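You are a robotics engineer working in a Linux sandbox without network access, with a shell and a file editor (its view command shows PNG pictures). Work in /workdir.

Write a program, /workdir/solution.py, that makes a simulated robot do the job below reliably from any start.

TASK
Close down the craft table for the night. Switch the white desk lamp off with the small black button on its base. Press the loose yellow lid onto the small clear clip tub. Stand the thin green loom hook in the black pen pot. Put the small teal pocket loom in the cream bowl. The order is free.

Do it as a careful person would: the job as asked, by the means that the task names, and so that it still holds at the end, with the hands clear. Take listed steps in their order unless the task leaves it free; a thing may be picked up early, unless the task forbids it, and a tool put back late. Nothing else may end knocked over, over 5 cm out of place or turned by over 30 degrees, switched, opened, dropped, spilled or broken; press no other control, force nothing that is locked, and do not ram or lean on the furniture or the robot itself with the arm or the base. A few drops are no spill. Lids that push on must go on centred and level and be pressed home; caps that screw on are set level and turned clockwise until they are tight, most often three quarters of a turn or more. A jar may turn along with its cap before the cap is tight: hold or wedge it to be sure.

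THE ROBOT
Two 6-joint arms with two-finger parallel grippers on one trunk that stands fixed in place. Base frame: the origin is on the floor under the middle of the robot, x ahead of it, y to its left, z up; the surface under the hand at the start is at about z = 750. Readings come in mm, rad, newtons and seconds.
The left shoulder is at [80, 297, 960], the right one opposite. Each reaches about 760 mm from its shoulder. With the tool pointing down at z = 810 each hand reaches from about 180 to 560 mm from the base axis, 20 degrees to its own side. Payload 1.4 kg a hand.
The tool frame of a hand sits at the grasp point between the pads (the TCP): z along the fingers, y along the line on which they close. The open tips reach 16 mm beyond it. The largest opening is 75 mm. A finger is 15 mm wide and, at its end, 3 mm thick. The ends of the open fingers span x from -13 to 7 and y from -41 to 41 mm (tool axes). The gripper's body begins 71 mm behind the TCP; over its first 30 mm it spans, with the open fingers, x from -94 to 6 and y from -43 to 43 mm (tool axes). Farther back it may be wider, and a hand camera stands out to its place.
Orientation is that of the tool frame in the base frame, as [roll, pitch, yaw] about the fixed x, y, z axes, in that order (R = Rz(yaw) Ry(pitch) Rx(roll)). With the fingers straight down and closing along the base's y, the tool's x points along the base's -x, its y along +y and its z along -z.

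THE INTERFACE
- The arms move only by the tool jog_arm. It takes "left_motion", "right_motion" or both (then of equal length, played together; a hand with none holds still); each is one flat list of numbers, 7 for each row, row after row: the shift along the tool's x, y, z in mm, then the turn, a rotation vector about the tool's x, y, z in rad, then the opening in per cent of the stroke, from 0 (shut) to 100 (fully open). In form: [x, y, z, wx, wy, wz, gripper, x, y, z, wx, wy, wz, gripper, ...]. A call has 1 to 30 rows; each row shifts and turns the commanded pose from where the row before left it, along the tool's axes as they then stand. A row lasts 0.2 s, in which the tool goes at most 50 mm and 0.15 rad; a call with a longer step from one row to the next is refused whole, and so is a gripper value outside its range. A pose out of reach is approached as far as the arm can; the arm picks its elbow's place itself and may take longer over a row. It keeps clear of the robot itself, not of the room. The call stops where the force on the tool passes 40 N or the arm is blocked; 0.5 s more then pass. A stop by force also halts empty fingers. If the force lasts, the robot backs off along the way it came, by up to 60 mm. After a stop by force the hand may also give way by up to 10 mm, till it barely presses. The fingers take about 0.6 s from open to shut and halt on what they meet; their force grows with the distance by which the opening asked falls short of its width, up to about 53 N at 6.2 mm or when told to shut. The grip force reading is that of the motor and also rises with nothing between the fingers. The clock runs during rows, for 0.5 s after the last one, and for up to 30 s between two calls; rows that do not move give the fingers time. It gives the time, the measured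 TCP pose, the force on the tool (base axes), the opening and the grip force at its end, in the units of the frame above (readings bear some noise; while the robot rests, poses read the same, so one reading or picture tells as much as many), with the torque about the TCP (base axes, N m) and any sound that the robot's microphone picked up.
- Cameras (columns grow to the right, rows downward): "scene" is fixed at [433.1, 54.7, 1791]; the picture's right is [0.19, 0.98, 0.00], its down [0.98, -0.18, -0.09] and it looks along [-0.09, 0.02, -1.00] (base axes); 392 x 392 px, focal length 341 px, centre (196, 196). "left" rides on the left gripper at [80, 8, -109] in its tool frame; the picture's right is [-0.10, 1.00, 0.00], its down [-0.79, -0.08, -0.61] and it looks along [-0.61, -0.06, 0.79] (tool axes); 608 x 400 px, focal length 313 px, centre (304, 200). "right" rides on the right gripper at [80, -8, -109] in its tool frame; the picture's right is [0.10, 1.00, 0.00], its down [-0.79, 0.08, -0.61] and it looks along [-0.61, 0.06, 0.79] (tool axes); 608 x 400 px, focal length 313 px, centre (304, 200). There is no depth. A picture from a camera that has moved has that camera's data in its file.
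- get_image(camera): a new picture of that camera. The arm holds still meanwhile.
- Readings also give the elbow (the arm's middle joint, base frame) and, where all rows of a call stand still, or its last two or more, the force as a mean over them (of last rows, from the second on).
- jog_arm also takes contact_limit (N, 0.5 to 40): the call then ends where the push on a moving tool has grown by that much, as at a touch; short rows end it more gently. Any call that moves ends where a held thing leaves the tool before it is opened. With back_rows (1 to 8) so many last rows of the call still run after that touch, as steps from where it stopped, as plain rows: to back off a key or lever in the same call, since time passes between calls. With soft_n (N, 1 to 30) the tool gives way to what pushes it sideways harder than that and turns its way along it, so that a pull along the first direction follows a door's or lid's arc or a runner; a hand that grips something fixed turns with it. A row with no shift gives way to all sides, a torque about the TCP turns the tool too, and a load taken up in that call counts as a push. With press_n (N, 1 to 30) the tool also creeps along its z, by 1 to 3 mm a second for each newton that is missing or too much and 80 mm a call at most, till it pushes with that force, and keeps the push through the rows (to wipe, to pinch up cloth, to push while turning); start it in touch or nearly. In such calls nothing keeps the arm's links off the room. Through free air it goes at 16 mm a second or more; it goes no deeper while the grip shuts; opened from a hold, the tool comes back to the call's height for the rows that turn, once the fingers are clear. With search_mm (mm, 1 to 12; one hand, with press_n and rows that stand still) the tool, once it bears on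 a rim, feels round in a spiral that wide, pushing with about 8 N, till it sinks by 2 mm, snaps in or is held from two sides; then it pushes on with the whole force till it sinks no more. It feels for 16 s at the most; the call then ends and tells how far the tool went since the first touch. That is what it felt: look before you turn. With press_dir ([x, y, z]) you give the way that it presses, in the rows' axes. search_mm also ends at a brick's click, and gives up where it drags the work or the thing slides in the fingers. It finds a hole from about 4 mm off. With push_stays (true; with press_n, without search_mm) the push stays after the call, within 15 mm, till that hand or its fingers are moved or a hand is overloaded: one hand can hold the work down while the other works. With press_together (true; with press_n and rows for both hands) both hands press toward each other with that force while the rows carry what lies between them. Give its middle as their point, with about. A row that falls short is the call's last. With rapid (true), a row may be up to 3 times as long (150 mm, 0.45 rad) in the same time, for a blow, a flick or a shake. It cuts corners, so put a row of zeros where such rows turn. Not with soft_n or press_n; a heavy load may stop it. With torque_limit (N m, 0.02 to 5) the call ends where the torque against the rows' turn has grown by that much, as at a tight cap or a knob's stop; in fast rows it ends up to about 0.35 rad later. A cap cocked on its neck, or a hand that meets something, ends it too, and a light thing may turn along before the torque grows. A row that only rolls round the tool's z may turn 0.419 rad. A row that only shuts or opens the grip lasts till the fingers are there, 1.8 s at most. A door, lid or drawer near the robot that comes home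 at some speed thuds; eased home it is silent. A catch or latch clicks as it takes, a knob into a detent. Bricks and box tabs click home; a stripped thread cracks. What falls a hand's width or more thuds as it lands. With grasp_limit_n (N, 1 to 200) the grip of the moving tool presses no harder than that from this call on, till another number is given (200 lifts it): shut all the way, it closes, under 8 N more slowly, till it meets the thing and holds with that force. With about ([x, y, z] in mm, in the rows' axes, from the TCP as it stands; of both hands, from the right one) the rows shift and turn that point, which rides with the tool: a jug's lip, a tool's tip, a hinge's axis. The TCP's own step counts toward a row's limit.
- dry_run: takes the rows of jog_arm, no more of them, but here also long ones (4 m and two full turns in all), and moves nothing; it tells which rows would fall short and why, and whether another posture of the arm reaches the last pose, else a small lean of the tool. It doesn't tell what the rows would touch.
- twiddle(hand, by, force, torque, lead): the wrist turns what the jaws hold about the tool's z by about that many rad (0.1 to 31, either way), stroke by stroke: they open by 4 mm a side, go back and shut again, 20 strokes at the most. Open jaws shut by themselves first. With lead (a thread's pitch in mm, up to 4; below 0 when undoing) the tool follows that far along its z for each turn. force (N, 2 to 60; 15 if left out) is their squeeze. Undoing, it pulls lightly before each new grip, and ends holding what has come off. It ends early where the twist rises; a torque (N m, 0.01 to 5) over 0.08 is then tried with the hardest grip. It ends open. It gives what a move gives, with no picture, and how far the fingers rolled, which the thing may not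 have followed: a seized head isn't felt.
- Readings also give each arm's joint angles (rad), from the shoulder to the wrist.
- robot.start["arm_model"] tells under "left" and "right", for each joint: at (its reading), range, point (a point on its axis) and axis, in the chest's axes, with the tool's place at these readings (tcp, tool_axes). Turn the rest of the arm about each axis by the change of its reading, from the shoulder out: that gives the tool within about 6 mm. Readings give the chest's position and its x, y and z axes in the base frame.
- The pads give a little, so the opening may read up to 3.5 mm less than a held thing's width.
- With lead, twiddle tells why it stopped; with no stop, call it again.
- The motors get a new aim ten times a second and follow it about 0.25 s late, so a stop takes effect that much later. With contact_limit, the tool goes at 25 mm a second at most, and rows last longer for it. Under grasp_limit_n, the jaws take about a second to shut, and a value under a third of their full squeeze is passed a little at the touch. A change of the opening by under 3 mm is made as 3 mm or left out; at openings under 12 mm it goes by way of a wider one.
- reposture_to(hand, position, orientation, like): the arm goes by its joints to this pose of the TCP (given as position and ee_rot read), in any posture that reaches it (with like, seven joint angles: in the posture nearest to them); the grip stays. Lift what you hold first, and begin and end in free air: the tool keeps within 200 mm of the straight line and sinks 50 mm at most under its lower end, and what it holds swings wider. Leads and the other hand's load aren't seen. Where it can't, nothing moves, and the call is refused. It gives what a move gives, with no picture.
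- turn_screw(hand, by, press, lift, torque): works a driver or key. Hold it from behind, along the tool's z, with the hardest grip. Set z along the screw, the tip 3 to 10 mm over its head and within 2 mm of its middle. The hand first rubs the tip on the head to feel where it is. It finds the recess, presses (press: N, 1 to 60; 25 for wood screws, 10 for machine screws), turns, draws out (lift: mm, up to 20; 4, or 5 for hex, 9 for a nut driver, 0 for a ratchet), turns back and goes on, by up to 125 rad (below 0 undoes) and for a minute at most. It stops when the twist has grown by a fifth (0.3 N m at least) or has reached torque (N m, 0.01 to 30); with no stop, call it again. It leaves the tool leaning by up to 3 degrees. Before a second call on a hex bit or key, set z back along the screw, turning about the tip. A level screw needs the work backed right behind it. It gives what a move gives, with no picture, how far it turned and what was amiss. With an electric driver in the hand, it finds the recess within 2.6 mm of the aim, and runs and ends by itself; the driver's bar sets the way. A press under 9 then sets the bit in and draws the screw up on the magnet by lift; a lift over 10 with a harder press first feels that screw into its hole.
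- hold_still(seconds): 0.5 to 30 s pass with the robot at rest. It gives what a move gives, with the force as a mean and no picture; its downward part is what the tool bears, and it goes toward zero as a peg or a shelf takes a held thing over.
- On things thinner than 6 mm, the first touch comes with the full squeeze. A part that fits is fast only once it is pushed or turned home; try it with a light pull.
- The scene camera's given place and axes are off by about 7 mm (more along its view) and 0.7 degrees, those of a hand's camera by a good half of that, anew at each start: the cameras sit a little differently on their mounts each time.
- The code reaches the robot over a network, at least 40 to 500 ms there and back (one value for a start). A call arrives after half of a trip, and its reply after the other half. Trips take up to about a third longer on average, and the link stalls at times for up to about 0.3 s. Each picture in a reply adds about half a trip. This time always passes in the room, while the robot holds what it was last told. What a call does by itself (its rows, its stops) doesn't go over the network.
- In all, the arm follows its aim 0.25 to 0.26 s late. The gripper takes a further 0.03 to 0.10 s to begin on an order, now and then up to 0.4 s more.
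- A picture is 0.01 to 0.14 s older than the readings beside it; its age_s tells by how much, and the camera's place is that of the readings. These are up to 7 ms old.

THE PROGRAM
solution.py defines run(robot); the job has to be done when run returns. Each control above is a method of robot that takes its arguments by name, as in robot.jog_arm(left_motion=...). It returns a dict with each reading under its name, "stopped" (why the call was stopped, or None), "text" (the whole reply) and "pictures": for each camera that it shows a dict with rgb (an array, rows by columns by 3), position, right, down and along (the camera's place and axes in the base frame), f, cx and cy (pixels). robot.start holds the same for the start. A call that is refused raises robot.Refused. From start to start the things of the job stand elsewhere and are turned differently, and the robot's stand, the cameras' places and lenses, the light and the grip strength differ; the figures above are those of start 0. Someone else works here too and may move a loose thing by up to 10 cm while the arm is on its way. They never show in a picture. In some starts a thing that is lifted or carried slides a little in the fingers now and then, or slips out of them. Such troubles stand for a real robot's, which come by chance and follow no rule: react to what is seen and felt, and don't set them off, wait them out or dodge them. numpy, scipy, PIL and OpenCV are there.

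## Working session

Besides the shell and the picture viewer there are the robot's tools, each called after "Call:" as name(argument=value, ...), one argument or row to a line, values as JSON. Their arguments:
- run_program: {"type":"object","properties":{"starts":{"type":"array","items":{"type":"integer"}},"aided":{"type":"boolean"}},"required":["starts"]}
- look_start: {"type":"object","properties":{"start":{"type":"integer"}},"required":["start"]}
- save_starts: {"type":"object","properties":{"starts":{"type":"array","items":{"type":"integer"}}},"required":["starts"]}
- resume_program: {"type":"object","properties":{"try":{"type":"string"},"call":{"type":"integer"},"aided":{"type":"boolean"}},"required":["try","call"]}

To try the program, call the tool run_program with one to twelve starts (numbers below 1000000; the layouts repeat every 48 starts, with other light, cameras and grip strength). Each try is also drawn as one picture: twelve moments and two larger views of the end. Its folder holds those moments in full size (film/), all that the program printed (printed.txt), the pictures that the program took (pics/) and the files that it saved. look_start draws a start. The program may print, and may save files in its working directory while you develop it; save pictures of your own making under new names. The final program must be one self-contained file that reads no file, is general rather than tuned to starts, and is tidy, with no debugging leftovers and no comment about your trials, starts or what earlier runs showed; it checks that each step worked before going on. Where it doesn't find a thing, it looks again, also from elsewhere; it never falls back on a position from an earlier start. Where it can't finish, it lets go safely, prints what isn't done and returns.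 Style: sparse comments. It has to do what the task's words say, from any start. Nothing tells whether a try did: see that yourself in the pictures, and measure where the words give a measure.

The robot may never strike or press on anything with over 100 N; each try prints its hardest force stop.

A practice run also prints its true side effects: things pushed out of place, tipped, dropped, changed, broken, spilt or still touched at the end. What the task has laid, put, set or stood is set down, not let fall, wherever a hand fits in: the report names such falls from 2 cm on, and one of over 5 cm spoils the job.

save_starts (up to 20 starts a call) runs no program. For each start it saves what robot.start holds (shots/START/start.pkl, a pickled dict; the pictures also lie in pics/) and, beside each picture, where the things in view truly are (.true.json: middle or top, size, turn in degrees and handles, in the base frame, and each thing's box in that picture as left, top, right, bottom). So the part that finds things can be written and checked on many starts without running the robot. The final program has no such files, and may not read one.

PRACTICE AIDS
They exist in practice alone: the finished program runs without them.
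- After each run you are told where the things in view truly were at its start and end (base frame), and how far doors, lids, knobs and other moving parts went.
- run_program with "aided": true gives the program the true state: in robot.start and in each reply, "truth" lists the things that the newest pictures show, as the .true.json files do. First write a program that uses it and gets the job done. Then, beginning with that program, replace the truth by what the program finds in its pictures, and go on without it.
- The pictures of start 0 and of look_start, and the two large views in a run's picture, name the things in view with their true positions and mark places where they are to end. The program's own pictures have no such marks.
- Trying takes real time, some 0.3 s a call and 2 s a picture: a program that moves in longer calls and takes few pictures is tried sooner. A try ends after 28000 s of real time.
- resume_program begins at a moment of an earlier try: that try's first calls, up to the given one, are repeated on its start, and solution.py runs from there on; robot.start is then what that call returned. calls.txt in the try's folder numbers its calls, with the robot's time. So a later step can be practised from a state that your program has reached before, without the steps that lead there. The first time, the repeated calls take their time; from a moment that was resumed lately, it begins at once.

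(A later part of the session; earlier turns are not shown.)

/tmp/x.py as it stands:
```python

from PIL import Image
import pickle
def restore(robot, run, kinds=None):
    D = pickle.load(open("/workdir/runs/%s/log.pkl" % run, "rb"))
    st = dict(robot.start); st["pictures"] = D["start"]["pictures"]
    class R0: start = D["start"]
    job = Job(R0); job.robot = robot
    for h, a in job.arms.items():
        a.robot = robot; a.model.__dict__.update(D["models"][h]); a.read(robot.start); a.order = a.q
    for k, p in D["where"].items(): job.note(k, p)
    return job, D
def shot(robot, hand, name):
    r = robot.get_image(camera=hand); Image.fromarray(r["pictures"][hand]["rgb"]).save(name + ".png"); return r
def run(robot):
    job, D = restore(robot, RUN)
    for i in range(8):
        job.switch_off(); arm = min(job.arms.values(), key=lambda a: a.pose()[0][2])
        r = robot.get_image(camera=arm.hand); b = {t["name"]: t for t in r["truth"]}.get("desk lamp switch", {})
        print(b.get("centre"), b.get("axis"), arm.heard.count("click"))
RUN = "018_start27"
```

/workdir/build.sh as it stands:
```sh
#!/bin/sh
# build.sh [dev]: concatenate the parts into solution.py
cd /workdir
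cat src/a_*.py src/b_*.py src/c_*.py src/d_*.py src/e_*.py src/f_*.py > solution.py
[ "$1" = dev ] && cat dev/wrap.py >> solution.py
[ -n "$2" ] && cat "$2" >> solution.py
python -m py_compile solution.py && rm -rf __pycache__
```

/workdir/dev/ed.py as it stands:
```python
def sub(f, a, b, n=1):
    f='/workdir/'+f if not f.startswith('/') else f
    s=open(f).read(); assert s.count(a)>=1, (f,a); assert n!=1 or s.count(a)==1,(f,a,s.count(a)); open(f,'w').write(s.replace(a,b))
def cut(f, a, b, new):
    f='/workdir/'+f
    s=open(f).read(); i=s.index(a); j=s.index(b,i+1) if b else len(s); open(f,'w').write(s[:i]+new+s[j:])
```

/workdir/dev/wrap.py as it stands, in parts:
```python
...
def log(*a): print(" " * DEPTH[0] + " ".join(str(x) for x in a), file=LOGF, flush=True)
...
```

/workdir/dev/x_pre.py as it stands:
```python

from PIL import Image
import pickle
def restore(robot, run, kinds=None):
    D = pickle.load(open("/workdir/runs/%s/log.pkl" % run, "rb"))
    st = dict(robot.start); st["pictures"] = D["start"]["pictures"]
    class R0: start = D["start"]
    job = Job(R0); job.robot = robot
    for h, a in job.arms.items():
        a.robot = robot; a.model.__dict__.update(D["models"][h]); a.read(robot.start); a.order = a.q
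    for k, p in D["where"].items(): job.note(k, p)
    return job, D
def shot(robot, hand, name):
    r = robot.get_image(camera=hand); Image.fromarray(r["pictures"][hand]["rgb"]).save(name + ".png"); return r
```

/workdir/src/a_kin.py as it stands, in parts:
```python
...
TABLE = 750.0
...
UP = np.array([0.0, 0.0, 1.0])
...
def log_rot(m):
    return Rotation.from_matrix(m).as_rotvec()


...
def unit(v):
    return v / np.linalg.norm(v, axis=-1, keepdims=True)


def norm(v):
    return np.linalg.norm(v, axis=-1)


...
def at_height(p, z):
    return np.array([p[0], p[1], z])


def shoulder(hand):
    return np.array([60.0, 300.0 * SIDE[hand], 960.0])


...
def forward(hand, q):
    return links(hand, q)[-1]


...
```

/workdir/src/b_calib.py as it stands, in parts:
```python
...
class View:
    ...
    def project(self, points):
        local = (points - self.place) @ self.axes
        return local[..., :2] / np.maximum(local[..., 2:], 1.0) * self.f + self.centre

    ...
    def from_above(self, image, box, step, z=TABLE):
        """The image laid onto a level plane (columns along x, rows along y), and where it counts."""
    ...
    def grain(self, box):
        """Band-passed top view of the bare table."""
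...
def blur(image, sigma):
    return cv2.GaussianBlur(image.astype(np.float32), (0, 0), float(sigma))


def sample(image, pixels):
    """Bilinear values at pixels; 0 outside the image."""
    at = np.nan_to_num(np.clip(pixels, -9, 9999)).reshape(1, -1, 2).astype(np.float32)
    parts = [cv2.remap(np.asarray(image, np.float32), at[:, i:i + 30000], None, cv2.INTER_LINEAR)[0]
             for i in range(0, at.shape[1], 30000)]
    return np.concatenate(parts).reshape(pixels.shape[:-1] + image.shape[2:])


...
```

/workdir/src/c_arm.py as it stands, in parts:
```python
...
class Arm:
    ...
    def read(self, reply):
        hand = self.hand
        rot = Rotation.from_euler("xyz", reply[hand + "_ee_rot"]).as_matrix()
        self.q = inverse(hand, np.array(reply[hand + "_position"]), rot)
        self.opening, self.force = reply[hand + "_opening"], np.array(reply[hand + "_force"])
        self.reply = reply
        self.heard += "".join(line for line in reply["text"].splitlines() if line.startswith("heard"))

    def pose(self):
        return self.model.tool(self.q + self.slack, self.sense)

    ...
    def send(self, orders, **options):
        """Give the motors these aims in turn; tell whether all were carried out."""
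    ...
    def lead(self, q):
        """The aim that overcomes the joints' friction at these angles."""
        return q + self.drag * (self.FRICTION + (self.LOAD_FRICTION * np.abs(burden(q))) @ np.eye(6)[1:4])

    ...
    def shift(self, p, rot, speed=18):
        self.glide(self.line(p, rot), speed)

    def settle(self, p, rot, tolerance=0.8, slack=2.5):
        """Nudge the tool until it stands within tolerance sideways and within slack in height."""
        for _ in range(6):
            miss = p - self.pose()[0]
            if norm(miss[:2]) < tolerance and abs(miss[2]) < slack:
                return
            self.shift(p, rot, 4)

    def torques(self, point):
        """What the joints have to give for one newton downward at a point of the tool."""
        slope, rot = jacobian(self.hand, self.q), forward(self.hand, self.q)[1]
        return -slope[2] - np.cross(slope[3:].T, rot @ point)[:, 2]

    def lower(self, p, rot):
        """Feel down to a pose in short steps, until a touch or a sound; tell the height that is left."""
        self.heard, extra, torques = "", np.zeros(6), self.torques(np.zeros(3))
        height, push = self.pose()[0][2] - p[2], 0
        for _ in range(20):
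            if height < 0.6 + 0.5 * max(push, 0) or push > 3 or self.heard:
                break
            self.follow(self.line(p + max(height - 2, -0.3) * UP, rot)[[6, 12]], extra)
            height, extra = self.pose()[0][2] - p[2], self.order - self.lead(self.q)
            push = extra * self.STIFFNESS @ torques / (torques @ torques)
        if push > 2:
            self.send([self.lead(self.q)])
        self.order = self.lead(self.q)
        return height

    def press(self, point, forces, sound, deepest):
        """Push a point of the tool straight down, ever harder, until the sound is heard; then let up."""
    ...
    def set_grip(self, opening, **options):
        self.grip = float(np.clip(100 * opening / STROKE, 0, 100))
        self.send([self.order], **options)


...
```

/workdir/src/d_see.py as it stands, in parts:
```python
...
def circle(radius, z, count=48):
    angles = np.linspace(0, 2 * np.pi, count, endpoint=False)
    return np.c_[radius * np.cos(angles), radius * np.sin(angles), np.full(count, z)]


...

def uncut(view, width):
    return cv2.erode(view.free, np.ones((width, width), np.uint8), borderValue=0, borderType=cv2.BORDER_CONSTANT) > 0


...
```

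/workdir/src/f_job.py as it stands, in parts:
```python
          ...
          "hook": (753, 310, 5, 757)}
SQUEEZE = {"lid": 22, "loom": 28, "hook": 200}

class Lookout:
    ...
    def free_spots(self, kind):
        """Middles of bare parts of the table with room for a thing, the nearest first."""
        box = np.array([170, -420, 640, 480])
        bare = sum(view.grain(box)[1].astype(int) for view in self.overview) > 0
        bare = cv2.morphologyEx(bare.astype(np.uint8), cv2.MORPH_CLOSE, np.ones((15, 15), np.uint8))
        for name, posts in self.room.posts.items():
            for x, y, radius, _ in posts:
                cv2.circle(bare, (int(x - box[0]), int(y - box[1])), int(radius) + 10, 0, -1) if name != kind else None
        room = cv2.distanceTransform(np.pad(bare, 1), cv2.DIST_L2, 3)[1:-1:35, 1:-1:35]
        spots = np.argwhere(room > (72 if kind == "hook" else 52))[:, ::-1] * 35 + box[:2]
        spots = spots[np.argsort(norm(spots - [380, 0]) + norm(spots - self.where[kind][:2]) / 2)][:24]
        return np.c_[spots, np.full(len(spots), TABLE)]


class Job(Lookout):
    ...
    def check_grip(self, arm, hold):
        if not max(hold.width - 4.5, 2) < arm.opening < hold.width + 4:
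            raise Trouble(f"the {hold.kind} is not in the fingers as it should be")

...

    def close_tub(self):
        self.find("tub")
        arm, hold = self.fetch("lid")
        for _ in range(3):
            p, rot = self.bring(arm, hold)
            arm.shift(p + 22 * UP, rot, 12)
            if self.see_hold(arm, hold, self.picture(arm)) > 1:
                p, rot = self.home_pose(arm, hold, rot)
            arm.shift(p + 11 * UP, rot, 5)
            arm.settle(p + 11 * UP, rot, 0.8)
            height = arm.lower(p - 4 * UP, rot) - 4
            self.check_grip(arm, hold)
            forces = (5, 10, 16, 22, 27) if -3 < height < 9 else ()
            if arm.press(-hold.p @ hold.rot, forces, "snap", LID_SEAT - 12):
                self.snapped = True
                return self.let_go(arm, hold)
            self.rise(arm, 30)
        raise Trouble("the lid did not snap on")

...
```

View /workdir/dev/m.png

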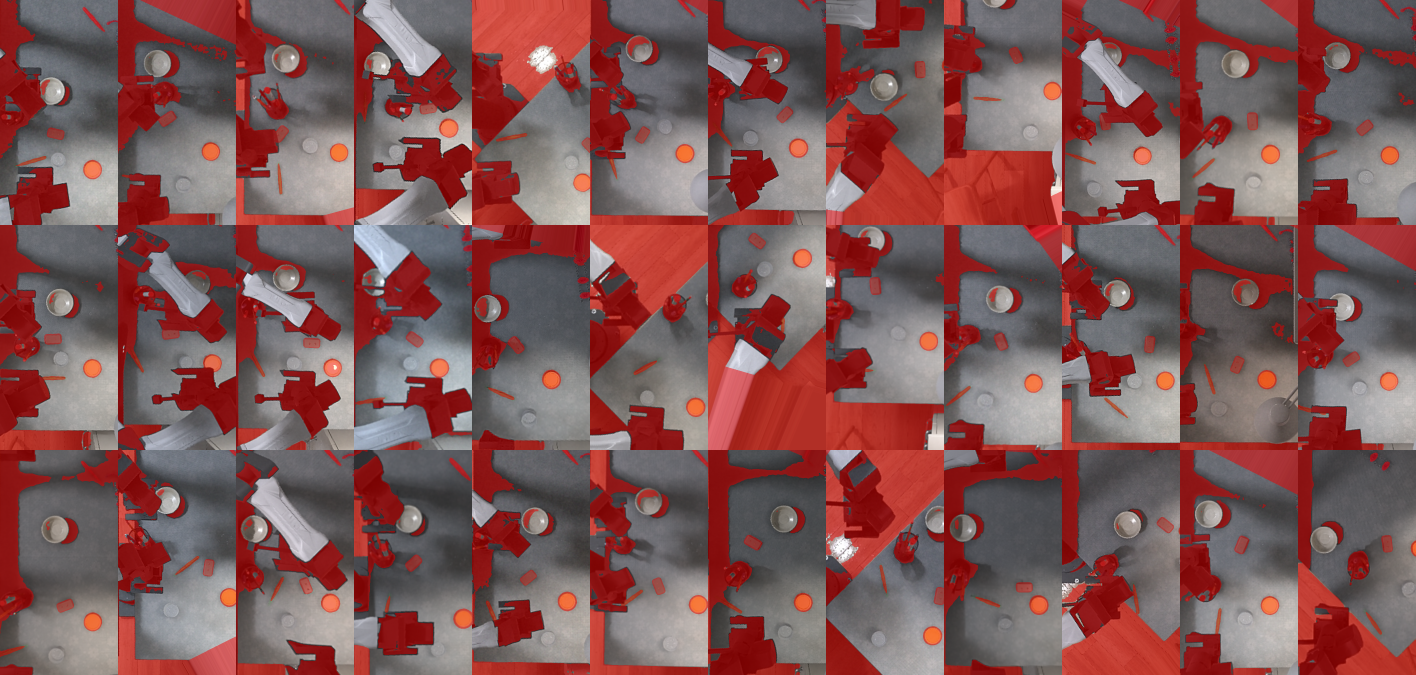

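```bash
cd /workdir; python - <<'E'
exec(open('/workdir/dev/ed.py').read())
sub('src/d_see.py','def uncut(view, width):','''def table_top(view, box, places):
    """Where a top view has the colour that prevails between these places on the table."""
    soft = blur(view.rgb, 1.0)
    colour = soft / (soft.sum(axis=2, keepdims=True) + 30)
    between = [at_height(a + t * (b - a), TABLE) for a, b in itertools.combinations(places, 2) for t in (0.3, 0.5, 0.7)]
    usual = np.median(sample(colour, view.project(np.array(between))), axis=0)
    apart, valid, _ = view.from_above(norm(colour - usual), box, 1.0)
    return valid & (apart < 0.04)


def uncut(view, width):''')
cut('src/f_job.py','        bare = sum(view.grain','        room = cv2.dist','''        bare = np.any([view.grain(box)[1] for view in self.overview], axis=0)
        bare &= table_top(self.lit, box, [pose[:2] for pose in self.where.values()])
        bare = cv2.morphologyEx(bare.astype(np.uint8), cv2.MORPH_CLOSE, np.ones((21, 21), np.uint8))
        for x, y, radius, _ in np.concatenate([posts for name, posts in self.room.posts.items() if name != kind]):
            cv2.circle(bare, (int(x - box[0]), int(y - box[1])), int(radius) + 10, 0, -1)
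''')
E
awk '/^close_tub/,/^stow_loom/' runs/018_start35/log.txt | grep -v -E "^ *(=> \[view|pic|look|inspect|measure|find)" | sed -E 's/ +/ /g; s/F \[[^]]*\] //; s/R\(z=[^)]*\)//' | cut -c1-130 | head -190
```

```text
close_tub() #75
 mv#76 l t146 [599.9 123.5 853. ] o75.1 g0 lag [ 5 15 -11 -2 4 -1]
 => [627.07 118.1 0. ] 0.1s
 => True 4.5s
 fetch(lid) #77
 mv#78 l t152 [251.5 360.6 986. ] o75.1 g0 lag [ -4 -10 13 1 -5 1]
 mv#79 r t156 [622.4 -66.8 841.7] o75.1 g0 lag [ 1 8 4 -17 -5 5]
 => [670.23 -41.96 -0.45] 0.0s
 => True 9.0s
 fetch(lid, arr(24, 3)) #80
 => [right, Hold(lid [-5.5 0. 16.5] tilt 47), 4, [[485. 140. 750.], ]] 0.4s
 mv#81 r t162 [633.1 -68.1 815.2] o75.1 g0 lag [ 2 -20 13 -12 -7 -8]
 => [669.55 -42.75 0.83] 0.1s
 mv#83 r t165 [664.6 -45.2 782.6] o75.1 g0 lag [ 0 17 -14 12 -3 2]
 settle(right, [665.01 -45.86 781.49], , 1.50) #83
 mv#84 r t167 [669.3 -44.9 775.4] o75.1 g0 lag [-2 15 8 -7 -7 3]
 lower(right, [665.01 -45.86 766.49], ) #84
 mv#85 r t168 [661. -46.1 766.3] o75.1 g0 lag [ 0 -21 9 5 -1 2]
 => -0.16 0.6s
 set_grip(right, 0) #85
 mv#86 r t170 [661. -46.7 766.9] o64.6 g18 lag [ 1 -20 10 1 -2 1]
 mv#87 r t172 [660.8 -46.6 808.1] o64.6 g18 lag [ -2 -26 4 -2 -4 1]
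 set_down(right, Hold(lid [-9.3 0. 16.9] tilt 47), [485. 140. 750.], ) #87
 mv#88 r t176 [605.8 177.9 913.3] o64.6 g17 lag [ 2 -28 22 -19 2 3]
 mv#89 r t179 [473.3 137.1 804.4] o64.6 g18 lag [ 1 -26 20 -5 4 5]
 mv#90 r t181 [475.6 140.9 777.8] o64.6 g18 lag [ 0 1 22 -13 4 2]
 lower(right, [475.68 140. 766.95], ) #90
 mv#91 r t182 [475.6 139. 775.2] o64.6 g18 lag [-1 3 15 -9 2 -7]
 mv#92 r t183 [476.8 141. 776. ] o64.6 g18 lag [ 1 6 5 -7 -5 -4]
 mv#93 r t184 [473.6 137.4 771.3] o64.6 g18 lag [ -1 6 10 -3 -10 3]
 mv#94 r t185 [478.7 143.2 772.3] o64.6 g17 lag [ -3 -1 22 -17 -6 1]
 mv#95 r t186 [472.9 138.2 767.1] o64.6 g17 lag [ 0 -20 -2 6 5 4]
 => 0.12 6.3s
 let_go(right, Hold(lid [-9.3 0. 16.9] tilt 47)) #95
 set_grip(right, 78) #95
 mv#96 r t187 [472.8 137.7 767. ] o74.5 g0 lag [ 0 -23 4 -3 0 -2]
 mv#97 r t189 [473.8 137.5 823.5] o74.5 g0 lag [ -2 -21 -5 5 1 0]
 mv#98 r t191 [454.7 162.2 890.8] o74.5 g0 lag [ 2 -26 16 -5 -4 3]
 mv#99 r t193 [385.8 105.5 954.7] o74.5 g0 lag [ -8 -21 6 2 -9 5]
 => [483.05 138.87 0.22] 0.0s
 => True 5.2s
 fetch(lid, arr(24, 3)) #100
 => [left, Hold(lid [-4.1 0. 17.4] tilt 36), 22, None] 0.1s
 mv#101 r t197 [ 371.7 -16.2 1016.8] o74.5 g0 lag [ -8 -20 12 0 -5 -8]
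 mv#102 r t201 [ 249.3 -361.9 985. ] o74.5 g0 lag [ -9 -2 2 -1 -3 -11]
 mv#103 l t204 [446. 150.7 822.8] o75.1 g0 lag [ 4 10 11 -17 3 1]
 => [482.4 139.63 -0.2 ] 0.0s
 mv#105 l t207 [477.5 140.3 780.6] o75.1 g0 lag [ -2 7 0 -17 -6 -4]
 settle(left, [478.47 140.85 782.41], , 1.50) #105
 mv#106 l t208 [480.7 139.6 771.2] o75.1 g0 lag [ -3 5 16 -16 -7 3]
 lower(left, [478.47 140.85 767.41], ) #106
 mv#107 l t209 [478.1 141. 768.5] o75.1 g0 lag [-3 5 9 -5 -6 -3]
 mv#108 l t210 [477.8 141.1 768.1] o75.1 g0 lag [-2 10 -6 8 -2 -2]
 mv#109 l t211 [478.4 141.4 766.7] o75.1 g0 lag [ 3 9 -2 1 4 3]
 => -0.66 2.7s
 set_grip(left, 0) #109
 mv#110 l t213 [478.9 140.4 766.4] o65.3 g18 lag [-1 5 5 -4 -2 0]
 mv#111 l t215 [478.9 141.1 807.4] o65.3 g18 lag [ 4 -14 -10 14 3 2]
 => [left, Hold(lid [-3.5 0. 16.4] tilt 36)] 69.6s
 bring(left, Hold(lid [-3.5 0. 16.4] tilt 36)) #111
 mv#112 l t217 [641.2 112.4 838.9] o65.3 g18 lag [ -2 -25 40 -23 -5 -2]
 see_hold(left, Hold(lid [-3.5 0. 16.4] tilt 36), view) #113
 FIT [[ 3.57 -0.49 -2.05], -0.72, 3.94]
 => 0.00 0.0s
 mv#114 l t223 [596.6 106.1 869.7] o65.3 g18 lag [ 3 -21 10 -1 -1 -5]
 => [627.07 117.46 0. ] 0.1s
 => True 9.4s
 mv#116 l t229 [644.2 109.1 852. ] o65.3 g18 lag [-4 9 10 -8 -1 7]
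 see_hold(left, Hold(lid [-3.5 0. 16.4] tilt 36), view) #117
 FIT [[ 2.5 -0.08 -1.93], -0.82, 3.32]
 => 0.00 0.1s
 => [628.6 117.03 0. ] 0.1s
 => [[625.18 117.95 789.71], ] 23.6s
 mv#118 l t232 [618.9 120.7 801.6] o65.3 g18 lag [ -3 -26 1 -11 5 4]
 see_hold(left, Hold(lid [-3.5 0. 16.4] tilt 36), view) #119
 FIT [[ 1.16 0.07 -1.09], -0.09, 1.85]
 => 0.00 0.0s
 mv#120 l t235 [628. 118.2 803.7] o65.3 g18 lag [ 4 -3 24 -25 -4 -3]
 settle(left, [625.18 117.95 800.71], , 0.80) #120
 mv#121 l t236 [627.7 118.6 803.6] o65.3 g18 lag [ 5 -29 25 -17 -4 -1]
 mv#122 l t238 [625.1 119.3 801.6] o65.3 g18 lag [ 7 10 7 5 -3 -2]
 mv#123 l t239 [624.5 117.8 799.7] o65.3 g18 lag [ 6 2 10 -10 0 5]
 lower(left, [625.18 117.95 785.71], ) #123
 mv#124 l t240 [626.1 117.7 800.1] o65.3 g18 lag [ 5 -27 30 -26 3 -1]
 mv#125 l t241 [624.9 117.8 797.2] o65.3 g18 lag [ 4 -18 15 -11 -4 -2]
 mv#126 l t242 [624.2 118.8 795. ] o65.3 g18 lag [ 4 8 6 -10 -1 1]
 mv#127 l t243 [626.6 117.1 795.6] o65.3 g18 lag [ 5 12 16 -14 1 -4]
 mv#128 l t244 [627.3 117.8 795.2] o65.3 g18 lag [ 0 9 15 -5 -10 8]
 mv#129 l t245 [627.8 116.6 796. ] o65.3 g18 lag [ 0 -18 27 -4 -10 3]
 mv#130 l t246 [626.2 118.1 794.9] o65.3 g18 lag [ 2 6 22 9 -3 -3]
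 mv#131 l t248 [625.6 116.5 794.7] o65.3 g18 lag [ 4 17 24 10 4 6]
 mv#132 l t249 [626.6 117.8 794.3] o65.3 g18 lag [ 0 15 20 11 2 6]
 mv#133 l t250 [626.4 117.6 794.6] o65.3 g18 lag [ 0 3 37 0 -6 5]
 mv#134 l t251 [626.8 117. 794.4] o65.3 g18 lag [ 0 22 29 14 -5 -1]
 mv#135 l t252 [626.8 117.8 794.1] o65.3 g18 lag [ 0 27 7 41 -10 -1]
 mv#136 l t253 [626.8 118.3 793.9] o65.3 g18 lag [ 2 29 8 45 -11 2]
 mv#137 l t254 [626.1 116.8 793.9] o65.3 g18 lag [ 4 31 15 47 -10 6]
 mv#138 l t255 [628.3 117.2 794.6] o65.3 g18 lag [ 5 -1 23 -9 -5 2]
 => 8.15 27.7s
 press(left, [ 6.78 0. 15.36], [5, 10, 16, 22, 27], snap, 761.30) #138
 mv#139 l t256 [627.7 117.9 793.6] o65.3 g18 lag [ 6 40 29 50 -8 4]
 mv#140 l t257 [626.6 117.7 790.7] o65.3 g18 lag [ 3 73 49 100 -13 8]
 mv#141 l t259 [632.5 116.9 790.3] o65.3 g18 lag [0 0 0 0 0 0] >> stopped in row 1 (left hand): the arm was blocked; the commanded
 => False 6.6s
 mv#142 l t260 [625.3 118.3 814.1] o65.3 g18 lag [ -3 -23 2 -33 -4 -1]
 bring(left, Hold(lid [-3.5 0. 16.4] tilt 36)) #142
 mv#143 l t261 [640.2 112.9 839.1] o65.3 g18 lag [ -7 -34 56 -76 -10 2]
 see_hold(left, Hold(lid [-3.5 0. 16.4] tilt 36), view) #144
 FIT [[ 8.37 0.83 -5.25], 14.52, 21.38]
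 => 13.52 0.0s
 mv#145 l t267 [600.1 106. 870.7] o65.3 g18 lag [ 1 -34 41 -52 4 -9]
 => [627.16 119.21 0. ] 0.2s
 => True 9.3s
 mv#147 l t274 [615.2 122.3 850.7] o65.3 g18 lag [ -5 -13 6 -45 0 9]
 see_hold(left, Hold(lid [-17. 0.2 18. ] tilt 51), view) #148
 FIT [[11.35 -0.59 -7.76], 16.15, 21.91]
 => 4.34 0.3s
 => [627.67 119.14 0. ] 0.1s
 => [[607.69 125.8 792.34], ] 22.3s
 mv#149 l t277 [609.7 126.8 817.1] o65.3 g18 lag [ 2 22 5 -51 9 -6]
 see_hold(left, Hold(lid [-21. 1.3 19. ] tilt 52), view) #150
 FIT [[10.9 -0.72 -7.36], 15.67, 21.06]
 => 0.71 0.1s
 mv#151 l t280 [607.9 126.6 803. ] o65.3 g17 lag [ 0 24 -5 -37 0 -6]
 settle(left, [607.69 125.8 803.34], , 0.80) #151
 mv#152 l t281 [605.7 125.6 800. ] o65.3 g18 lag [ -3 20 -16 -29 -5 -4]
 mv#153 l t282 [607.6 126.3 801.3] o65.3 g18 lag [ -5 -12 -9 -47 3 4]
 lower(left, [607.69 125.8 788.34], ) #153
 mv#154 l t284 [609.9 124.7 804.6] o65.3 g18 lag [ -4 22 1 -46 -2 1]
 mv#155 l t285 [605.6 126.7 799.5] o65.3 g18 lag [ -5 8 -7 -28 -1 2]
 mv#156 l t286 [608.9 125.1 799.2] o65.3 g18 lag [ -4 21 -12 -44 1 5]
 mv#157 l t287 [608.1 125.3 797.4] o65.3 g18 lag [ -7 21 -4 -39 -10 2]
 mv#158 l t288 [607.5 124.6 796. ] o65.3 g18 lag [ -7 22 -4 -36 -5 1]
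 mv#159 l t289 [607.1 126.4 793.6] o65.3 g18 lag [ -6 24 -7 -37 0 5]
 mv#160 l t290 [606.7 125.9 790.3] o65.3 g18 lag [ -6 23 -20 -38 -7 2]
 mv#161 l t291 [610.4 124.6 791.5] o65.3 g18 lag [ -7 24 -15 -31 -1 1]
 mv#162 l t292 [608.4 125.2 790.5] o65.3 g18 lag [ -6 -3 0 -21 -1 4]
 mv#163 l t294 [608.5 125.8 790.4] o65.3 g18 lag [ 2 28 -6 -25 14 -3]
 mv#164 l t295 [608.3 127.1 790. ] o65.3 g17 lag [ 3 31 -18 -11 16 1]
 mv#165 l t296 [609.7 126.4 789.7] o65.3 g18 lag [ 4 31 -10 -15 14 -2]
 => 1.39 15.5s
 press(left, [ 2.29 -0.72 27.71], [5, 10, 16, 22, 27], snap, 761.30) #165
 mv#166 l t297 [607.7 126.9 788.2] o65.3 g18 lag [ 2 70 0 77 9 -1]
 mv#167 l t299 [609.7 126.4 788.2] o64.9 g18 lag [0 0 0 0 0 0] >> stopped in row 2 (left hand): the arm was blocked; the commanded
 => False 5.2s
 mv#168 l t300 [604.4 127.3 810.1] o64.9 g18 lag [ -2 -21 0 -27 -2 -1]
 bring(left, Hold(lid [-20.3 1.3 19. ] tilt 52)) #168
 mv#169 l t301 [609.8 125. 854.4] o64.9 g18 lag [ -5 -22 5 -33 -6 -1]
 see_hold(left, Hold(lid [-20.3 1.3 19. ] tilt 52), view) #170
 FIT [[13.64 -1.18 -9.98], 10.31, 18.64]
 => 4.14 0.1s
 => [629. 119.63 0. ] 0.1s
 => [[608.47 126.56 796.18], ] 3.4s
 mv#171 l t305 [608.7 127. 819. ] o64.9 g18 lag [ 2 9 -4 -27 6 3]
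 see_hold(left, Hold(lid [-21.6 1.4 22.9] tilt 46), view) #172
 FIT [[11.84 -0.69 -8.41], 9.48, 16.42]
 => 2.57 0.2s
 mv#173 l t308 [610.3 125.1 804.3] o64.9 g18 lag [ 1 6 -8 -22 -4 5]
 settle(left, [610.68 125.65 806.23], , 0.80) #173
 lower(left, [610.68 125.65 791.23], ) #173
 mv#174 l t309 [611.5 125.4 802.8] o64.9 g18 lag [ -1 7 2 -30 -1 4]
 mv#175 l t310 [611.7 125.9 802.3] o64.9 g18 lag [ 0 9 2 -26 7 8]
 mv#176 l t311 [608.5 125.4 799. ] o64.9 g18 lag [ 0 8 2 -27 -3 1]
 mv#177 l t312 [612.9 125.1 798.7] o64.9 g18 lag [ -5 8 6 -31 -5 2]
 mv#178 l t313 [609.6 125.9 795.3] o64.9 g18 lag [ -4 7 6 -24 -4 -2]
 mv#179 l t314 [611.3 125.8 794.9] o64.9 g18 lag [ -3 10 7 -36 -3 -2]
 mv#180 l t316 [610.6 125.5 792.9] o64.9 g18 lag [ -1 10 7 -37 0 -2]
 mv#181 l t317 [610.8 125.6 792. ] o64.9 g18 lag [ -4 12 6 -37 -5 1]
 => 0.78 10.1s
 press(left, [ 2.15 -0.69 29.12], [], snap, 761.30) #181
 mv#182 l t318 [610.8 125.7 791.9] o64.9 g18 lag [ -3 12 6 -37 -5 1]
 => False 1.1s
 mv#183 l t319 [610.5 126.6 819.3] o64.9 g18 lag [ -2 -23 2 -26 -2 2]
 TROUBLE the lid did not snap on
recover() #183
 mv#184 l t321 [608.9 126.3 856.5] o64.9 g18 lag [ -3 -26 -5 -16 -3 1]
 set_down(left, Hold(lid [-19.3 1.1 21.9] tilt 45), [482.4 139.63 750. ], ) #184
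 mv#185 l t323 [481.7 141.6 812. ] o64.9 g17 lag [ 2 -12 12 -40 3 3]
 mv#186 l t324 [479. 140.2 778.6] o64.9 g17 lag [ 2 13 7 -39 -3 -1]
 lower(left, [479.02 140.68 766.41], ) #186
 mv#187 l t326 [479. 140.9 777.3] o64.9 g18 lag [ 2 15 7 -42 4 3]
 mv#188 l t327 [478.7 140.7 776.2] o64.9 g18 lag [ 2 18 8 -48 -4 -5]
 mv#189 l t328 [479.3 141. 772.8] o64.9 g18 lag [ 1 14 6 -41 2 -1]
 mv#190 l t329 [478.5 140.3 770.9] o64.9 g19 lag [ -1 16 2 -37 -7 5]
 mv#191 l t330 [479.6 140.7 768.2] o64.9 g18 lag [ -4 11 1 -45 -7 -2]
 mv#192 l t331 [478.6 140.1 766.8] o64.9 g18 lag [ -4 15 3 -36 -4 -2]
 => 0.36 7.1s
 let_go(left, Hold(lid [-3.5 0. 16.4] tilt 36)) #192
 set_grip(left, 78) #192
 mv#193 l t332 [478.8 141. 766.1] o75.1 g0 lag [ -1 13 6 -39 -1 1]
```

```bash
cd /workdir; grep -h "blocked" runs/018_start35/log.txt | head -2 | cut -c90-900; for d in runs/01[3-8]*; do python - $d <<'E'
import sys,re
try: L=open(sys.argv[1]+'/log.txt').read().split('\n')
except: sys.exit()
for i,l in enumerate(L):
    if l.strip().startswith('press(') and 'snap' in l:
        j=max(k for k in range(i) if L[k].strip().startswith('lower('))
        tgt=[float(x) for x in re.findall(r'\[([^\]]*)\]',L[j])[0].split()]; tgt[2]+=4
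        z=[float(x) for x in re.findall(r'z=\[([^\]]*)\]',L[j])[0].split()]
        import math
        out=[]
        for m in [L[i-2]]+L[i+1:i+9]:
            if 'mv#' not in m:
                if out and '=>' in m: break
                continue
            p=[float(x) for x in re.findall(r'\[([^\]]*)\]',m)[0].split()]; lag=re.findall(r'lag \[([^\]]*)\]',m)[0].split()
            out.append('%.0f,%.0f,%.1f/%s%s'%(p[0]-tgt[0],p[1]-tgt[1],p[2]-tgt[2],lag[3],'*' if 'snap' in m else 'B' if 'blocked' in m else ''))
        print(sys.argv[1][5:].replace('start',''),'tilt %.0f'%math.degrees(math.acos(-z[2])),'n%d'%(i-j-2),' '.join(out))
E
done
```

```text
pped in row 1 (left hand): the arm was blocked; the commanded pose is now the measured one ['stopped in row 1 (left hand): the arm was blocked; the commanded pose is now the measured one']
pped in row 2 (left hand): the arm was blocked; the commanded pose is now the measured one ['stopped in row 2 (left hand): the arm was blocked; the commanded pose is now the measured one']
013_1 tilt 20 n11 2,0,0.6/-5 2,0,0.2/8 1,0,-1.0/27* 2,1,-0.3/7
013_10 tilt 36 n14 4,-1,0.4/23 3,-1,-0.8/58 2,-1,-1.8/114 -0,-1,-4.6/169* 4,-3,-1.2/16
013_3 tilt 20 n9 2,-1,0.5/-6 2,-1,0.2/10 1,-1,-0.3/33 1,0,-1.6/46* 2,-0,-0.5/-1
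013_4 tilt 20 n12 2,-1,5.6/1 -2,-1,0.5/28 -2,-1,-2.3/65* -1,-0,0.5/6
013_5 tilt 20 n12 2,-0,1.4/-9 1,0,1.0/2 0,-0,-1.0/30* 1,-1,0.1/-7
013_6 tilt 22 n11 3,-1,0.1/-3 3,-1,-0.2/23 3,0,-1.2/47 1,-0,-2.6/72* 3,-1,-0.9/1
013_8 tilt 37 n20 0,-1,0.9/46 -2,-1,-1.2/101 -2,-2,-2.8/139 2,1,-0.1/0*
013_9 tilt 0 n6 -1,-0,5.5/-9 -0,-0,4.8/-17 -1,-0,3.4/-38 -1,0,1.9/-56 -1,0,0.5/-71 1,0,-2.5/-75* 1,1,-0.9/-13
015_11 tilt 20 n10 2,0,0.9/-1 1,-0,0.4/15 0,-0,-0.0/28 -1,-1,-1.5/48* 1,0,-0.2/0
015_12 tilt 20 n9 2,-0,3.5/1 1,-0,3.0/21 0,1,1.9/33 -3,2,-5.0/66* -2,-1,-3.2/6
015_17 tilt 20 n7 1,-0,5.2/5 0,-1,4.3/21 -3,-2,-0.6/47* -2,-1,0.3/7
015_18 tilt 14 n11 -0,-1,-0.2/-6 0,1,-2.3/-45 1,0,-3.2/-102 2,1,-4.9/-155* 0,-1,-1.8/-23
015_19 tilt 37 n14 2,-2,0.9/2 1,-1,-0.6/55 0,0,-2.2/112 -1,2,-5.1/178* 2,-1,-1.0/11
015_7 tilt 46 n19 2,-0,2.9/20 0,0,1.1/84 1,3,0.5/0B
015_7 tilt 42 n18 -1,0,1.1/-17 -3,0,-1.1/48 -8,-1,-3.2/106 -4,-1,-0.9/0*
017_13 tilt 20 n10 2,0,1.3/3 1,1,0.5/14 -0,1,-0.5/34 -0,1,-2.3/51* 1,-1,-0.3/3
017_14 tilt 20 n8 2,-1,5.3/3 1,-1,3.7/30 -1,0,2.0/59 -6,2,-2.7/93* -3,2,-0.6/8
017_15 tilt 20 n10 1,-0,1.1/-2 1,-0,0.7/17 1,0,0.2/30 0,1,-1.3/52* 2,-0,-0.3/4
017_16 tilt 28 n8 3,0,5.3/-2 2,0,5.0/30 -5,0,0.5/54 -8,0,-1.7/112* -4,-1,0.1/10
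017_20 tilt 20 n9 2,1,1.5/-12 1,1,0.9/14 0,0,-0.7/50* 1,0,0.2/-7
017_21 tilt 20 n11 2,0,0.3/-5 2,-0,-1.0/23 1,-0,-3.2/53* 2,-0,-1.1/-7
017_23 tilt 20 n10 1,-1,1.1/-9 0,-2,-0.3/25 -0,-2,-1.9/56 -2,-1,-4.6/92* 1,-0,-0.9/-7
017_24 tilt 20 n10 2,-1,2.6/-2 2,-1,1.4/16 1,-1,0.1/34 0,-1,-1.4/54* 2,-1,0.1/-2
018_25 tilt 28 n10 3,-0,1.6/6 2,-0,1.3/40 1,-1,0.9/73 -1,-1,-0.9/114* 2,-2,1.1/13
018_26 tilt 20 n9 2,-0,1.1/-7 1,0,0.6/22 0,-0,-0.6/55 -2,-1,-2.4/80* 1,-1,-0.4/0
018_27 tilt 28 n11 2,0,1.9/6 1,0,1.3/37 0,-0,-0.7/78* 2,-0,0.7/12
018_28 tilt 28 n11 3,0,1.7/3 2,-0,0.5/38 2,-1,-0.5/79 -1,-1,-2.6/121* 3,-0,0.2/10
018_29 tilt 28 n12 3,0,0.8/15 1,-0,0.1/48 1,-1,-0.6/86 -1,-1,-3.0/133* 3,-0,-0.7/24
018_31 tilt 28 n10 2,0,-0.8/12 2,-1,-1.1/42 1,-1,-1.7/76 0,-1,-3.1/108* 2,-1,-1.6/14
018_33 tilt 47 n21 2,0,6.7/21 0,-1,4.5/93 -3,1,1.6/154 -2,1,3.7/0B
018_33 tilt 55 n21 3,0,4.1/-34 2,1,0.9/62 4,-2,5.0/0B
018_33 tilt 55 n20 2,1,1.5/-16 0,-0,-1.5/74 4,-1,1.8/0B
018_33 tilt 42 n21 4,-3,1.4/-25 4,-2,-1.5/64 10,-5,4.3/0B
018_33 tilt 42 n20 6,-2,1.0/-18 5,-1,-1.0/77 2,1,-5.1/132 7,-3,2.2/0*
018_35 tilt 36 n15 3,-1,4.9/-9 3,-0,3.9/50 1,-0,1.0/100 7,-1,0.6/0B
018_35 tilt 52 n12 2,1,-2.6/-15 0,1,-4.1/77 2,1,-4.1/0B
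018_35 tilt 46 n8 0,-0,-3.2/-37 0,0,-3.3/-37
018_35 tilt 36 n13 1,-2,4.6/-20 -1,-1,3.5/26 -2,0,2.3/82 3,-1,4.5/0B
018_35 tilt 28 n14 2,-1,6.9/-32 2,1,5.4/23 -0,3,3.6/61 -5,3,-5.5/109* -4,2,-3.2/-7
```

```bash
cd /workdir; cat > dev/x_s.py <<'E'
def run(robot):
    job, D = restore(robot, "018_start35"); arm = job.arms["left"]; arm.grip = 0.0
    np.set_printoptions(precision=1, suppress=True)
    arm.order = arm.q + np.array([5, -1, 23, -9, -5, 2]) * 1e-3; arm.drag = np.array([1, 1, 1, 1, 0, 0.])
    arm.set_grip(0, grasp_limit_n=50)
    point = np.array([6.78, 0, 15.36]); give = arm.torques(point) / arm.STIFFNESS; t0 = arm.point(point)
    for F in range(4, 30, 2):
        ok = arm.send([arm.lead(arm.q) + F * give])
        print(F, arm.point(point) - t0, (1e3 * (arm.order - arm.q)).astype(int), round(norm(forward("left", arm.order)[0] - forward("left", arm.q)[0])), arm.force, arm.opening, arm.heard, arm.reply["stopped"])
        if not ok or arm.heard: break
    arm.send([arm.lead(arm.q)])
    r = robot.get_image(camera="left"); print([(t["name"], t["centre"]) for t in r["truth"] if t["name"] in ("lid", "clip tub")])
E
cat dev/x_pre.py dev/x_s.py > /tmp/x.py; ./build.sh no /tmp/x.py
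```

```text
(no output)
```

Call:
resume_program(
  try="018_start35",
  call=138,
  aided=true,
)

```text
start 35: the program ran to its end; ended at 264 s after 9 calls; force stops 0; side effects: clip tub/cap is still touched; picture: runs/024_start35/film.png
truly, at the start (base frame, mm): clip tub middle [618.0, 130.0, 765.0], turned -57.0 degrees; spare loom hook middle [474.0, 267.0, 753.0], turned -125.0 degrees; pen pot top [415.0, 26.0, 754.0], turned -110.0 degrees; pocket loom middle [532.0, -46.0, 761.0], turned -97.0 degrees; sorting bowl top [281.0, -66.0, 757.0], turned 180.0 degrees; pencil middle [394.0, 50.0, 839.0], turned -48.0 degrees; pen middle [387.0, 20.0, 825.0], turned 10.0 degrees; loom hook middle [245.0, -445.0, 753.0], turned 3.0 degrees; blue band on the pegs middle [357.0, -485.0, 767.0]; marker pen middle [423.0, 41.0, 821.0], turned -3.0 degrees; unfinished fishtail bracelet middle [328.0, -498.0, 754.0]; pink band woven into the fishtail middle [357.0, -486.0, 761.0]; pen middle [405.0, 0.0, 825.0], turned 72.0 degrees; pen middle [443.0, 30.0, 825.0], turned -174.0 degrees; pencil middle [436.0, 2.0, 839.0], turned 131.0 degrees; pen pot middle [415.0, 26.0, 799.0], turned -110.0 degrees
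truly, at the end (base frame, mm): desk lamp switch middle [745.0, -202.0, 772.0], slid to -0.0 (shut 0.0, open 2.0); clip tub middle [628.0, 128.0, 766.0], turned -55.0 degrees; pen pot top [415.0, 26.0, 754.0], turned -110.0 degrees; pocket loom middle [532.0, -46.0, 761.0], turned -97.0 degrees; sorting bowl top [281.0, -66.0, 757.0], turned 180.0 degrees; lid middle [629.0, 127.0, 783.0], turned -166.0 degrees; C-clip middle [614.0, 127.0, 757.0], turned 40.0 degrees; C-clip middle [622.0, 116.0, 757.0], turned 134.0 degrees; C-clip middle [619.0, 139.0, 756.0], turned -174.0 degrees; C-clip middle [637.0, 117.0, 756.0], turned -106.0 degrees; C-clip middle [636.0, 140.0, 755.0], turned 11.0 degrees; C-clip middle [642.0, 129.0, 756.0], turned 119.0 degrees; pen middle [443.0, 30.0, 825.0], turned -174.0 degrees; marker pen middle [423.0, 41.0, 821.0], turned -3.0 degrees; pen pot middle [415.0, 26.0, 799.0], turned -110.0 degrees; loom hook middle [245.0, -445.0, 753.0], turned 3.0 degrees
truly, parts that move: band drawer slides from 0 (shut) to 280 (open) mm: 0 at the start, 0 to 0 on the way, 0 at the end; desk lamp switch slides from 0 (shut) to 2 (open) mm: -0 at the start, -0 to -0 on the way, -0 at the end
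4 [-0.9 -0.1 -1.2] [ 2 46 13 51 -3  1] 42 [4.4 0.3 5.5] 64.9  None
6 [-0.7  1.4 -2.2] [ 5 57 27 67 -3  2] 58 [-3.2  1.   8.5] 64.9  None
8 [-0.6  1.9 -2.5] [ 4 69 46 76 -3  1] 74 [-6.   1.8 10.4] 64.9  None
10 [-0.7  2.7 -3. ] [ 4 85 50 99 -6  2] 89 [-2.7  1.4 11.4] 64.9  None
12 [-1.4  2.2 -3.3] [  2  99  59 116  -6   3] 104 [ 0.6  0.1 13.8] 64.9  None
14 [ 6.4  0.8 -0.1] [0 0 0 0 0 0] 0 [ 4.2 -1.   0.5] 64.9  stopped in row 1 (left hand): the arm was blocked; the commanded pose is now the measured one
[('clip tub', [628.0, 128.0, 766.0]), ('lid', [629.0, 127.0, 783.0])]
```

```bash
cd /workdir; cat > dev/x_s.py <<'E'
def run(robot):
    job, D = restore(robot, "018_start35"); arm = job.arms["left"]; arm.grip = 0.0
    np.set_printoptions(precision=1, suppress=True)
    arm.order = arm.q + np.array([5, -1, 23, -9, -5, 2]) * 1e-3; arm.drag = np.array([1, 1, 1, 1, 0, 0.])
    arm.set_grip(0, grasp_limit_n=50)
    point = np.array([6.78, 0, 15.36]); give = arm.torques(point) / arm.STIFFNESS; t0 = arm.point(point); r0 = arm.pose()[1]
    def tell(tag): print(tag, arm.point(point) - t0, np.degrees(log_rot(arm.pose()[1] @ r0.T)), arm.force, arm.heard, [l for l in arm.reply["text"].split("\n") if not l.startswith(("left_", "right_", "chest"))])
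    arm.send([arm.lead(arm.q) + 5 * give]); arm.send([arm.lead(arm.q) + 10 * give]); tell("10")
    p0, R0 = forward("left", arm.order); p1, R1 = forward("left", arm.order + 8 * give)
    d = unit(p1 - p0) @ R0; w = log_rot(R0.T @ R1); print(unit(p1 - p0), norm(p1 - p0), w)
    n = 10
    arm.read(robot.jog_arm(left_motion=[0, 0, 0, *(w / n), 0] * n + [0] * 7 * 8, press_n=20, press_dir=list(d))); tell("press_n")
    arm.read(robot.hold_still(seconds=1)); tell("after")
    r = robot.get_image(camera="left"); print([(t["name"], t["centre"]) for t in r["truth"] if t["name"] in ("lid", "clip tub")])
E
cat dev/x_pre.py dev/x_s.py > /tmp/x.py; ./build.sh no /tmp/x.py
```

```text
(no output)
```

Call:
resume_program(
  try="018_start35",
  call=138,
  aided=true,
)

```text
start 35: the program ran to its end; ended at 265 s after 6 calls; force stops 0; side effects: clip tub/cap is still touched; picture: runs/025_start35/film.png
truly, at the start (base frame, mm): clip tub middle [618.0, 130.0, 765.0], turned -57.0 degrees; spare loom hook middle [474.0, 267.0, 753.0], turned -125.0 degrees; pen pot top [415.0, 26.0, 754.0], turned -110.0 degrees; pocket loom middle [532.0, -46.0, 761.0], turned -97.0 degrees; sorting bowl top [281.0, -66.0, 757.0], turned 180.0 degrees; pencil middle [394.0, 50.0, 839.0], turned -48.0 degrees; pen middle [387.0, 20.0, 825.0], turned 10.0 degrees; loom hook middle [245.0, -445.0, 753.0], turned 3.0 degrees; blue band on the pegs middle [357.0, -485.0, 767.0]; marker pen middle [423.0, 41.0, 821.0], turned -3.0 degrees; unfinished fishtail bracelet middle [328.0, -498.0, 754.0]; pink band woven into the fishtail middle [357.0, -486.0, 761.0]; pen middle [405.0, 0.0, 825.0], turned 72.0 degrees; pen middle [443.0, 30.0, 825.0], turned -174.0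 degrees; pencil middle [436.0, 2.0, 839.0], turned 131.0 degrees; pen pot middle [415.0, 26.0, 799.0], turned -110.0 degrees
truly, at the end (base frame, mm): desk lamp switch middle [745.0, -202.0, 772.0], slid to -0.0 (shut 0.0, open 2.0); clip tub middle [624.0, 131.0, 765.0], turned -53.0 degrees; pen pot top [415.0, 26.0, 754.0], turned -110.0 degrees; pocket loom middle [532.0, -46.0, 761.0], turned -97.0 degrees; sorting bowl top [281.0, -66.0, 757.0], turned 180.0 degrees; lid middle [628.0, 129.0, 782.0], turned -165.0 degrees; C-clip middle [619.0, 119.0, 755.0], turned 136.0 degrees; C-clip middle [611.0, 129.0, 755.0], turned 42.0 degrees; C-clip middle [633.0, 120.0, 755.0], turned -104.0 degrees; C-clip middle [616.0, 142.0, 755.0], turned -172.0 degrees; C-clip middle [630.0, 143.0, 755.0], turned 13.0 degrees; C-clip middle [638.0, 132.0, 755.0], turned 121.0 degrees; pen middle [443.0, 30.0, 825.0], turned -174.0 degrees; marker pen middle [423.0, 41.0, 821.0], turned -3.0 degrees; pen pot middle [415.0, 26.0, 799.0], turned -110.0 degrees; loom hook middle [245.0, -445.0, 753.0], turned 3.0 degrees
truly, parts that move: desk lamp switch slides from 0 (shut) to 2 (open) mm: -0 at the start, -0 to -0 on the way, -0 at the end
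10 [-1.8  2.4 -3. ] [0.5 0.  0.1] [ 1.8 -0.8 12.2]  ['time_s: 258.6', "left joints allow a turn about the tool's z of: [2.094, -2.094]"]
[-0.7  0.2 -0.6] 58.93197956767883 [-0.   0.2  0. ]
press_n [ 6.1  2.3 -2.1] [ 0.1 -6.3 -0.1] [ 2.9 -1.1  0.8]  ['time_s: 263.4', "left joints allow a turn about the tool's z of: [2.094, -2.094]", 'stops so far: 1', 'stopped in row 18 (left hand): the arm was blocked; the commanded pose is now the measured one']
after [ 5.7  2.3 -2. ] [ 0.1 -6.  -0.2] [ 1.7 -0.8  0.3]  ['time_s: 265.1', 'stops so far: 1']
[('clip tub', [624.0, 131.0, 765.0]), ('lid', [629.0, 129.0, 782.0])]
```

```bash
cd /workdir; python - <<'E'
exec(open('/workdir/dev/ed.py').read())
cut('src/f_job.py','            arm.shift(p + 11 * UP, rot, 5)','            if arm.press(-hold.p','''            height = self.seat_lid(arm, p, rot)
            self.check_grip(arm, hold)
            forces = (5, 9, 13, 18, 23, 28) if -3 < height < 9 else ()
''')
sub('src/f_job.py','    def close_tub(self):','''    def seat_lid(self, arm, p, rot):
        """Lower the lid; where it comes to rest on the rim, try it nearer and farther. Tell the height that is left."""
        outward = unit(at_height(p - shoulder(arm.hand), 0))
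        for offset in (0, -2.2, 2.6, 0):
            spot = p + offset * outward
            arm.shift(at_height(arm.pose()[0], p[2] + 12), rot, 5)
            arm.settle(spot + 11 * UP, rot, 0.8)
            height = arm.lower(spot - 4 * UP, rot) - 4
            if height < 3.2:
                break
        return height

    def close_tub(self):''')
sub('src/c_arm.py','''        if push > 2:
            self.send([self.lead(self.q)])
''','''        if push > 2:
            self.drag = np.zeros(6)
            self.send([self.q])
''')
sub('src/f_job.py','"lid": 22,','"lid": 26,')
E
cat > dev/lidp.py <<'E'
import sys,re,math,glob
for pre in sys.argv[1:]:
  for d in sorted(glob.glob('runs/'+pre+'*')):
    try: L=open(d+'/log.txt').read().split('\n')
    except: continue
    vec=lambda m:[float(x) for x in re.findall(r'\[([^\]]*)\]',m)[0].split()]
    out=[]; mode=None
    for i,l in enumerate(L):
        s=l.strip()
        if s.startswith('seat_lid('): tgt=vec(s); out.append('| tilt %.0f'%math.degrees(math.acos(-float(re.findall(r'z=\[([^\]]*)\]',s)[0].split()[2])))); mode='seat'
        elif mode=='seat' and s.startswith('=>') and 'mv#' in L[i-1] and l.startswith('   '): p=vec(L[i-1]); out.append('L(%.0f,%.0f,%.1f)'%tuple(a-b for a,b in zip(p,tgt)))
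        elif s.startswith('press(') and 'snap' in s: mode='press'
        elif mode=='press':
            if 'mv#' in s: p=vec(s); out.append('%.0f,%.0f,%.1f'%tuple(a-b for a,b in zip(p,tgt))+('*' if 'snap' in s else '')+('B' if 'blocked' in s else ''))
            else: mode=None
    print(d[5:].replace('start',''),' '.join(out))
E
./build.sh dev
```

```text
(no output)
```

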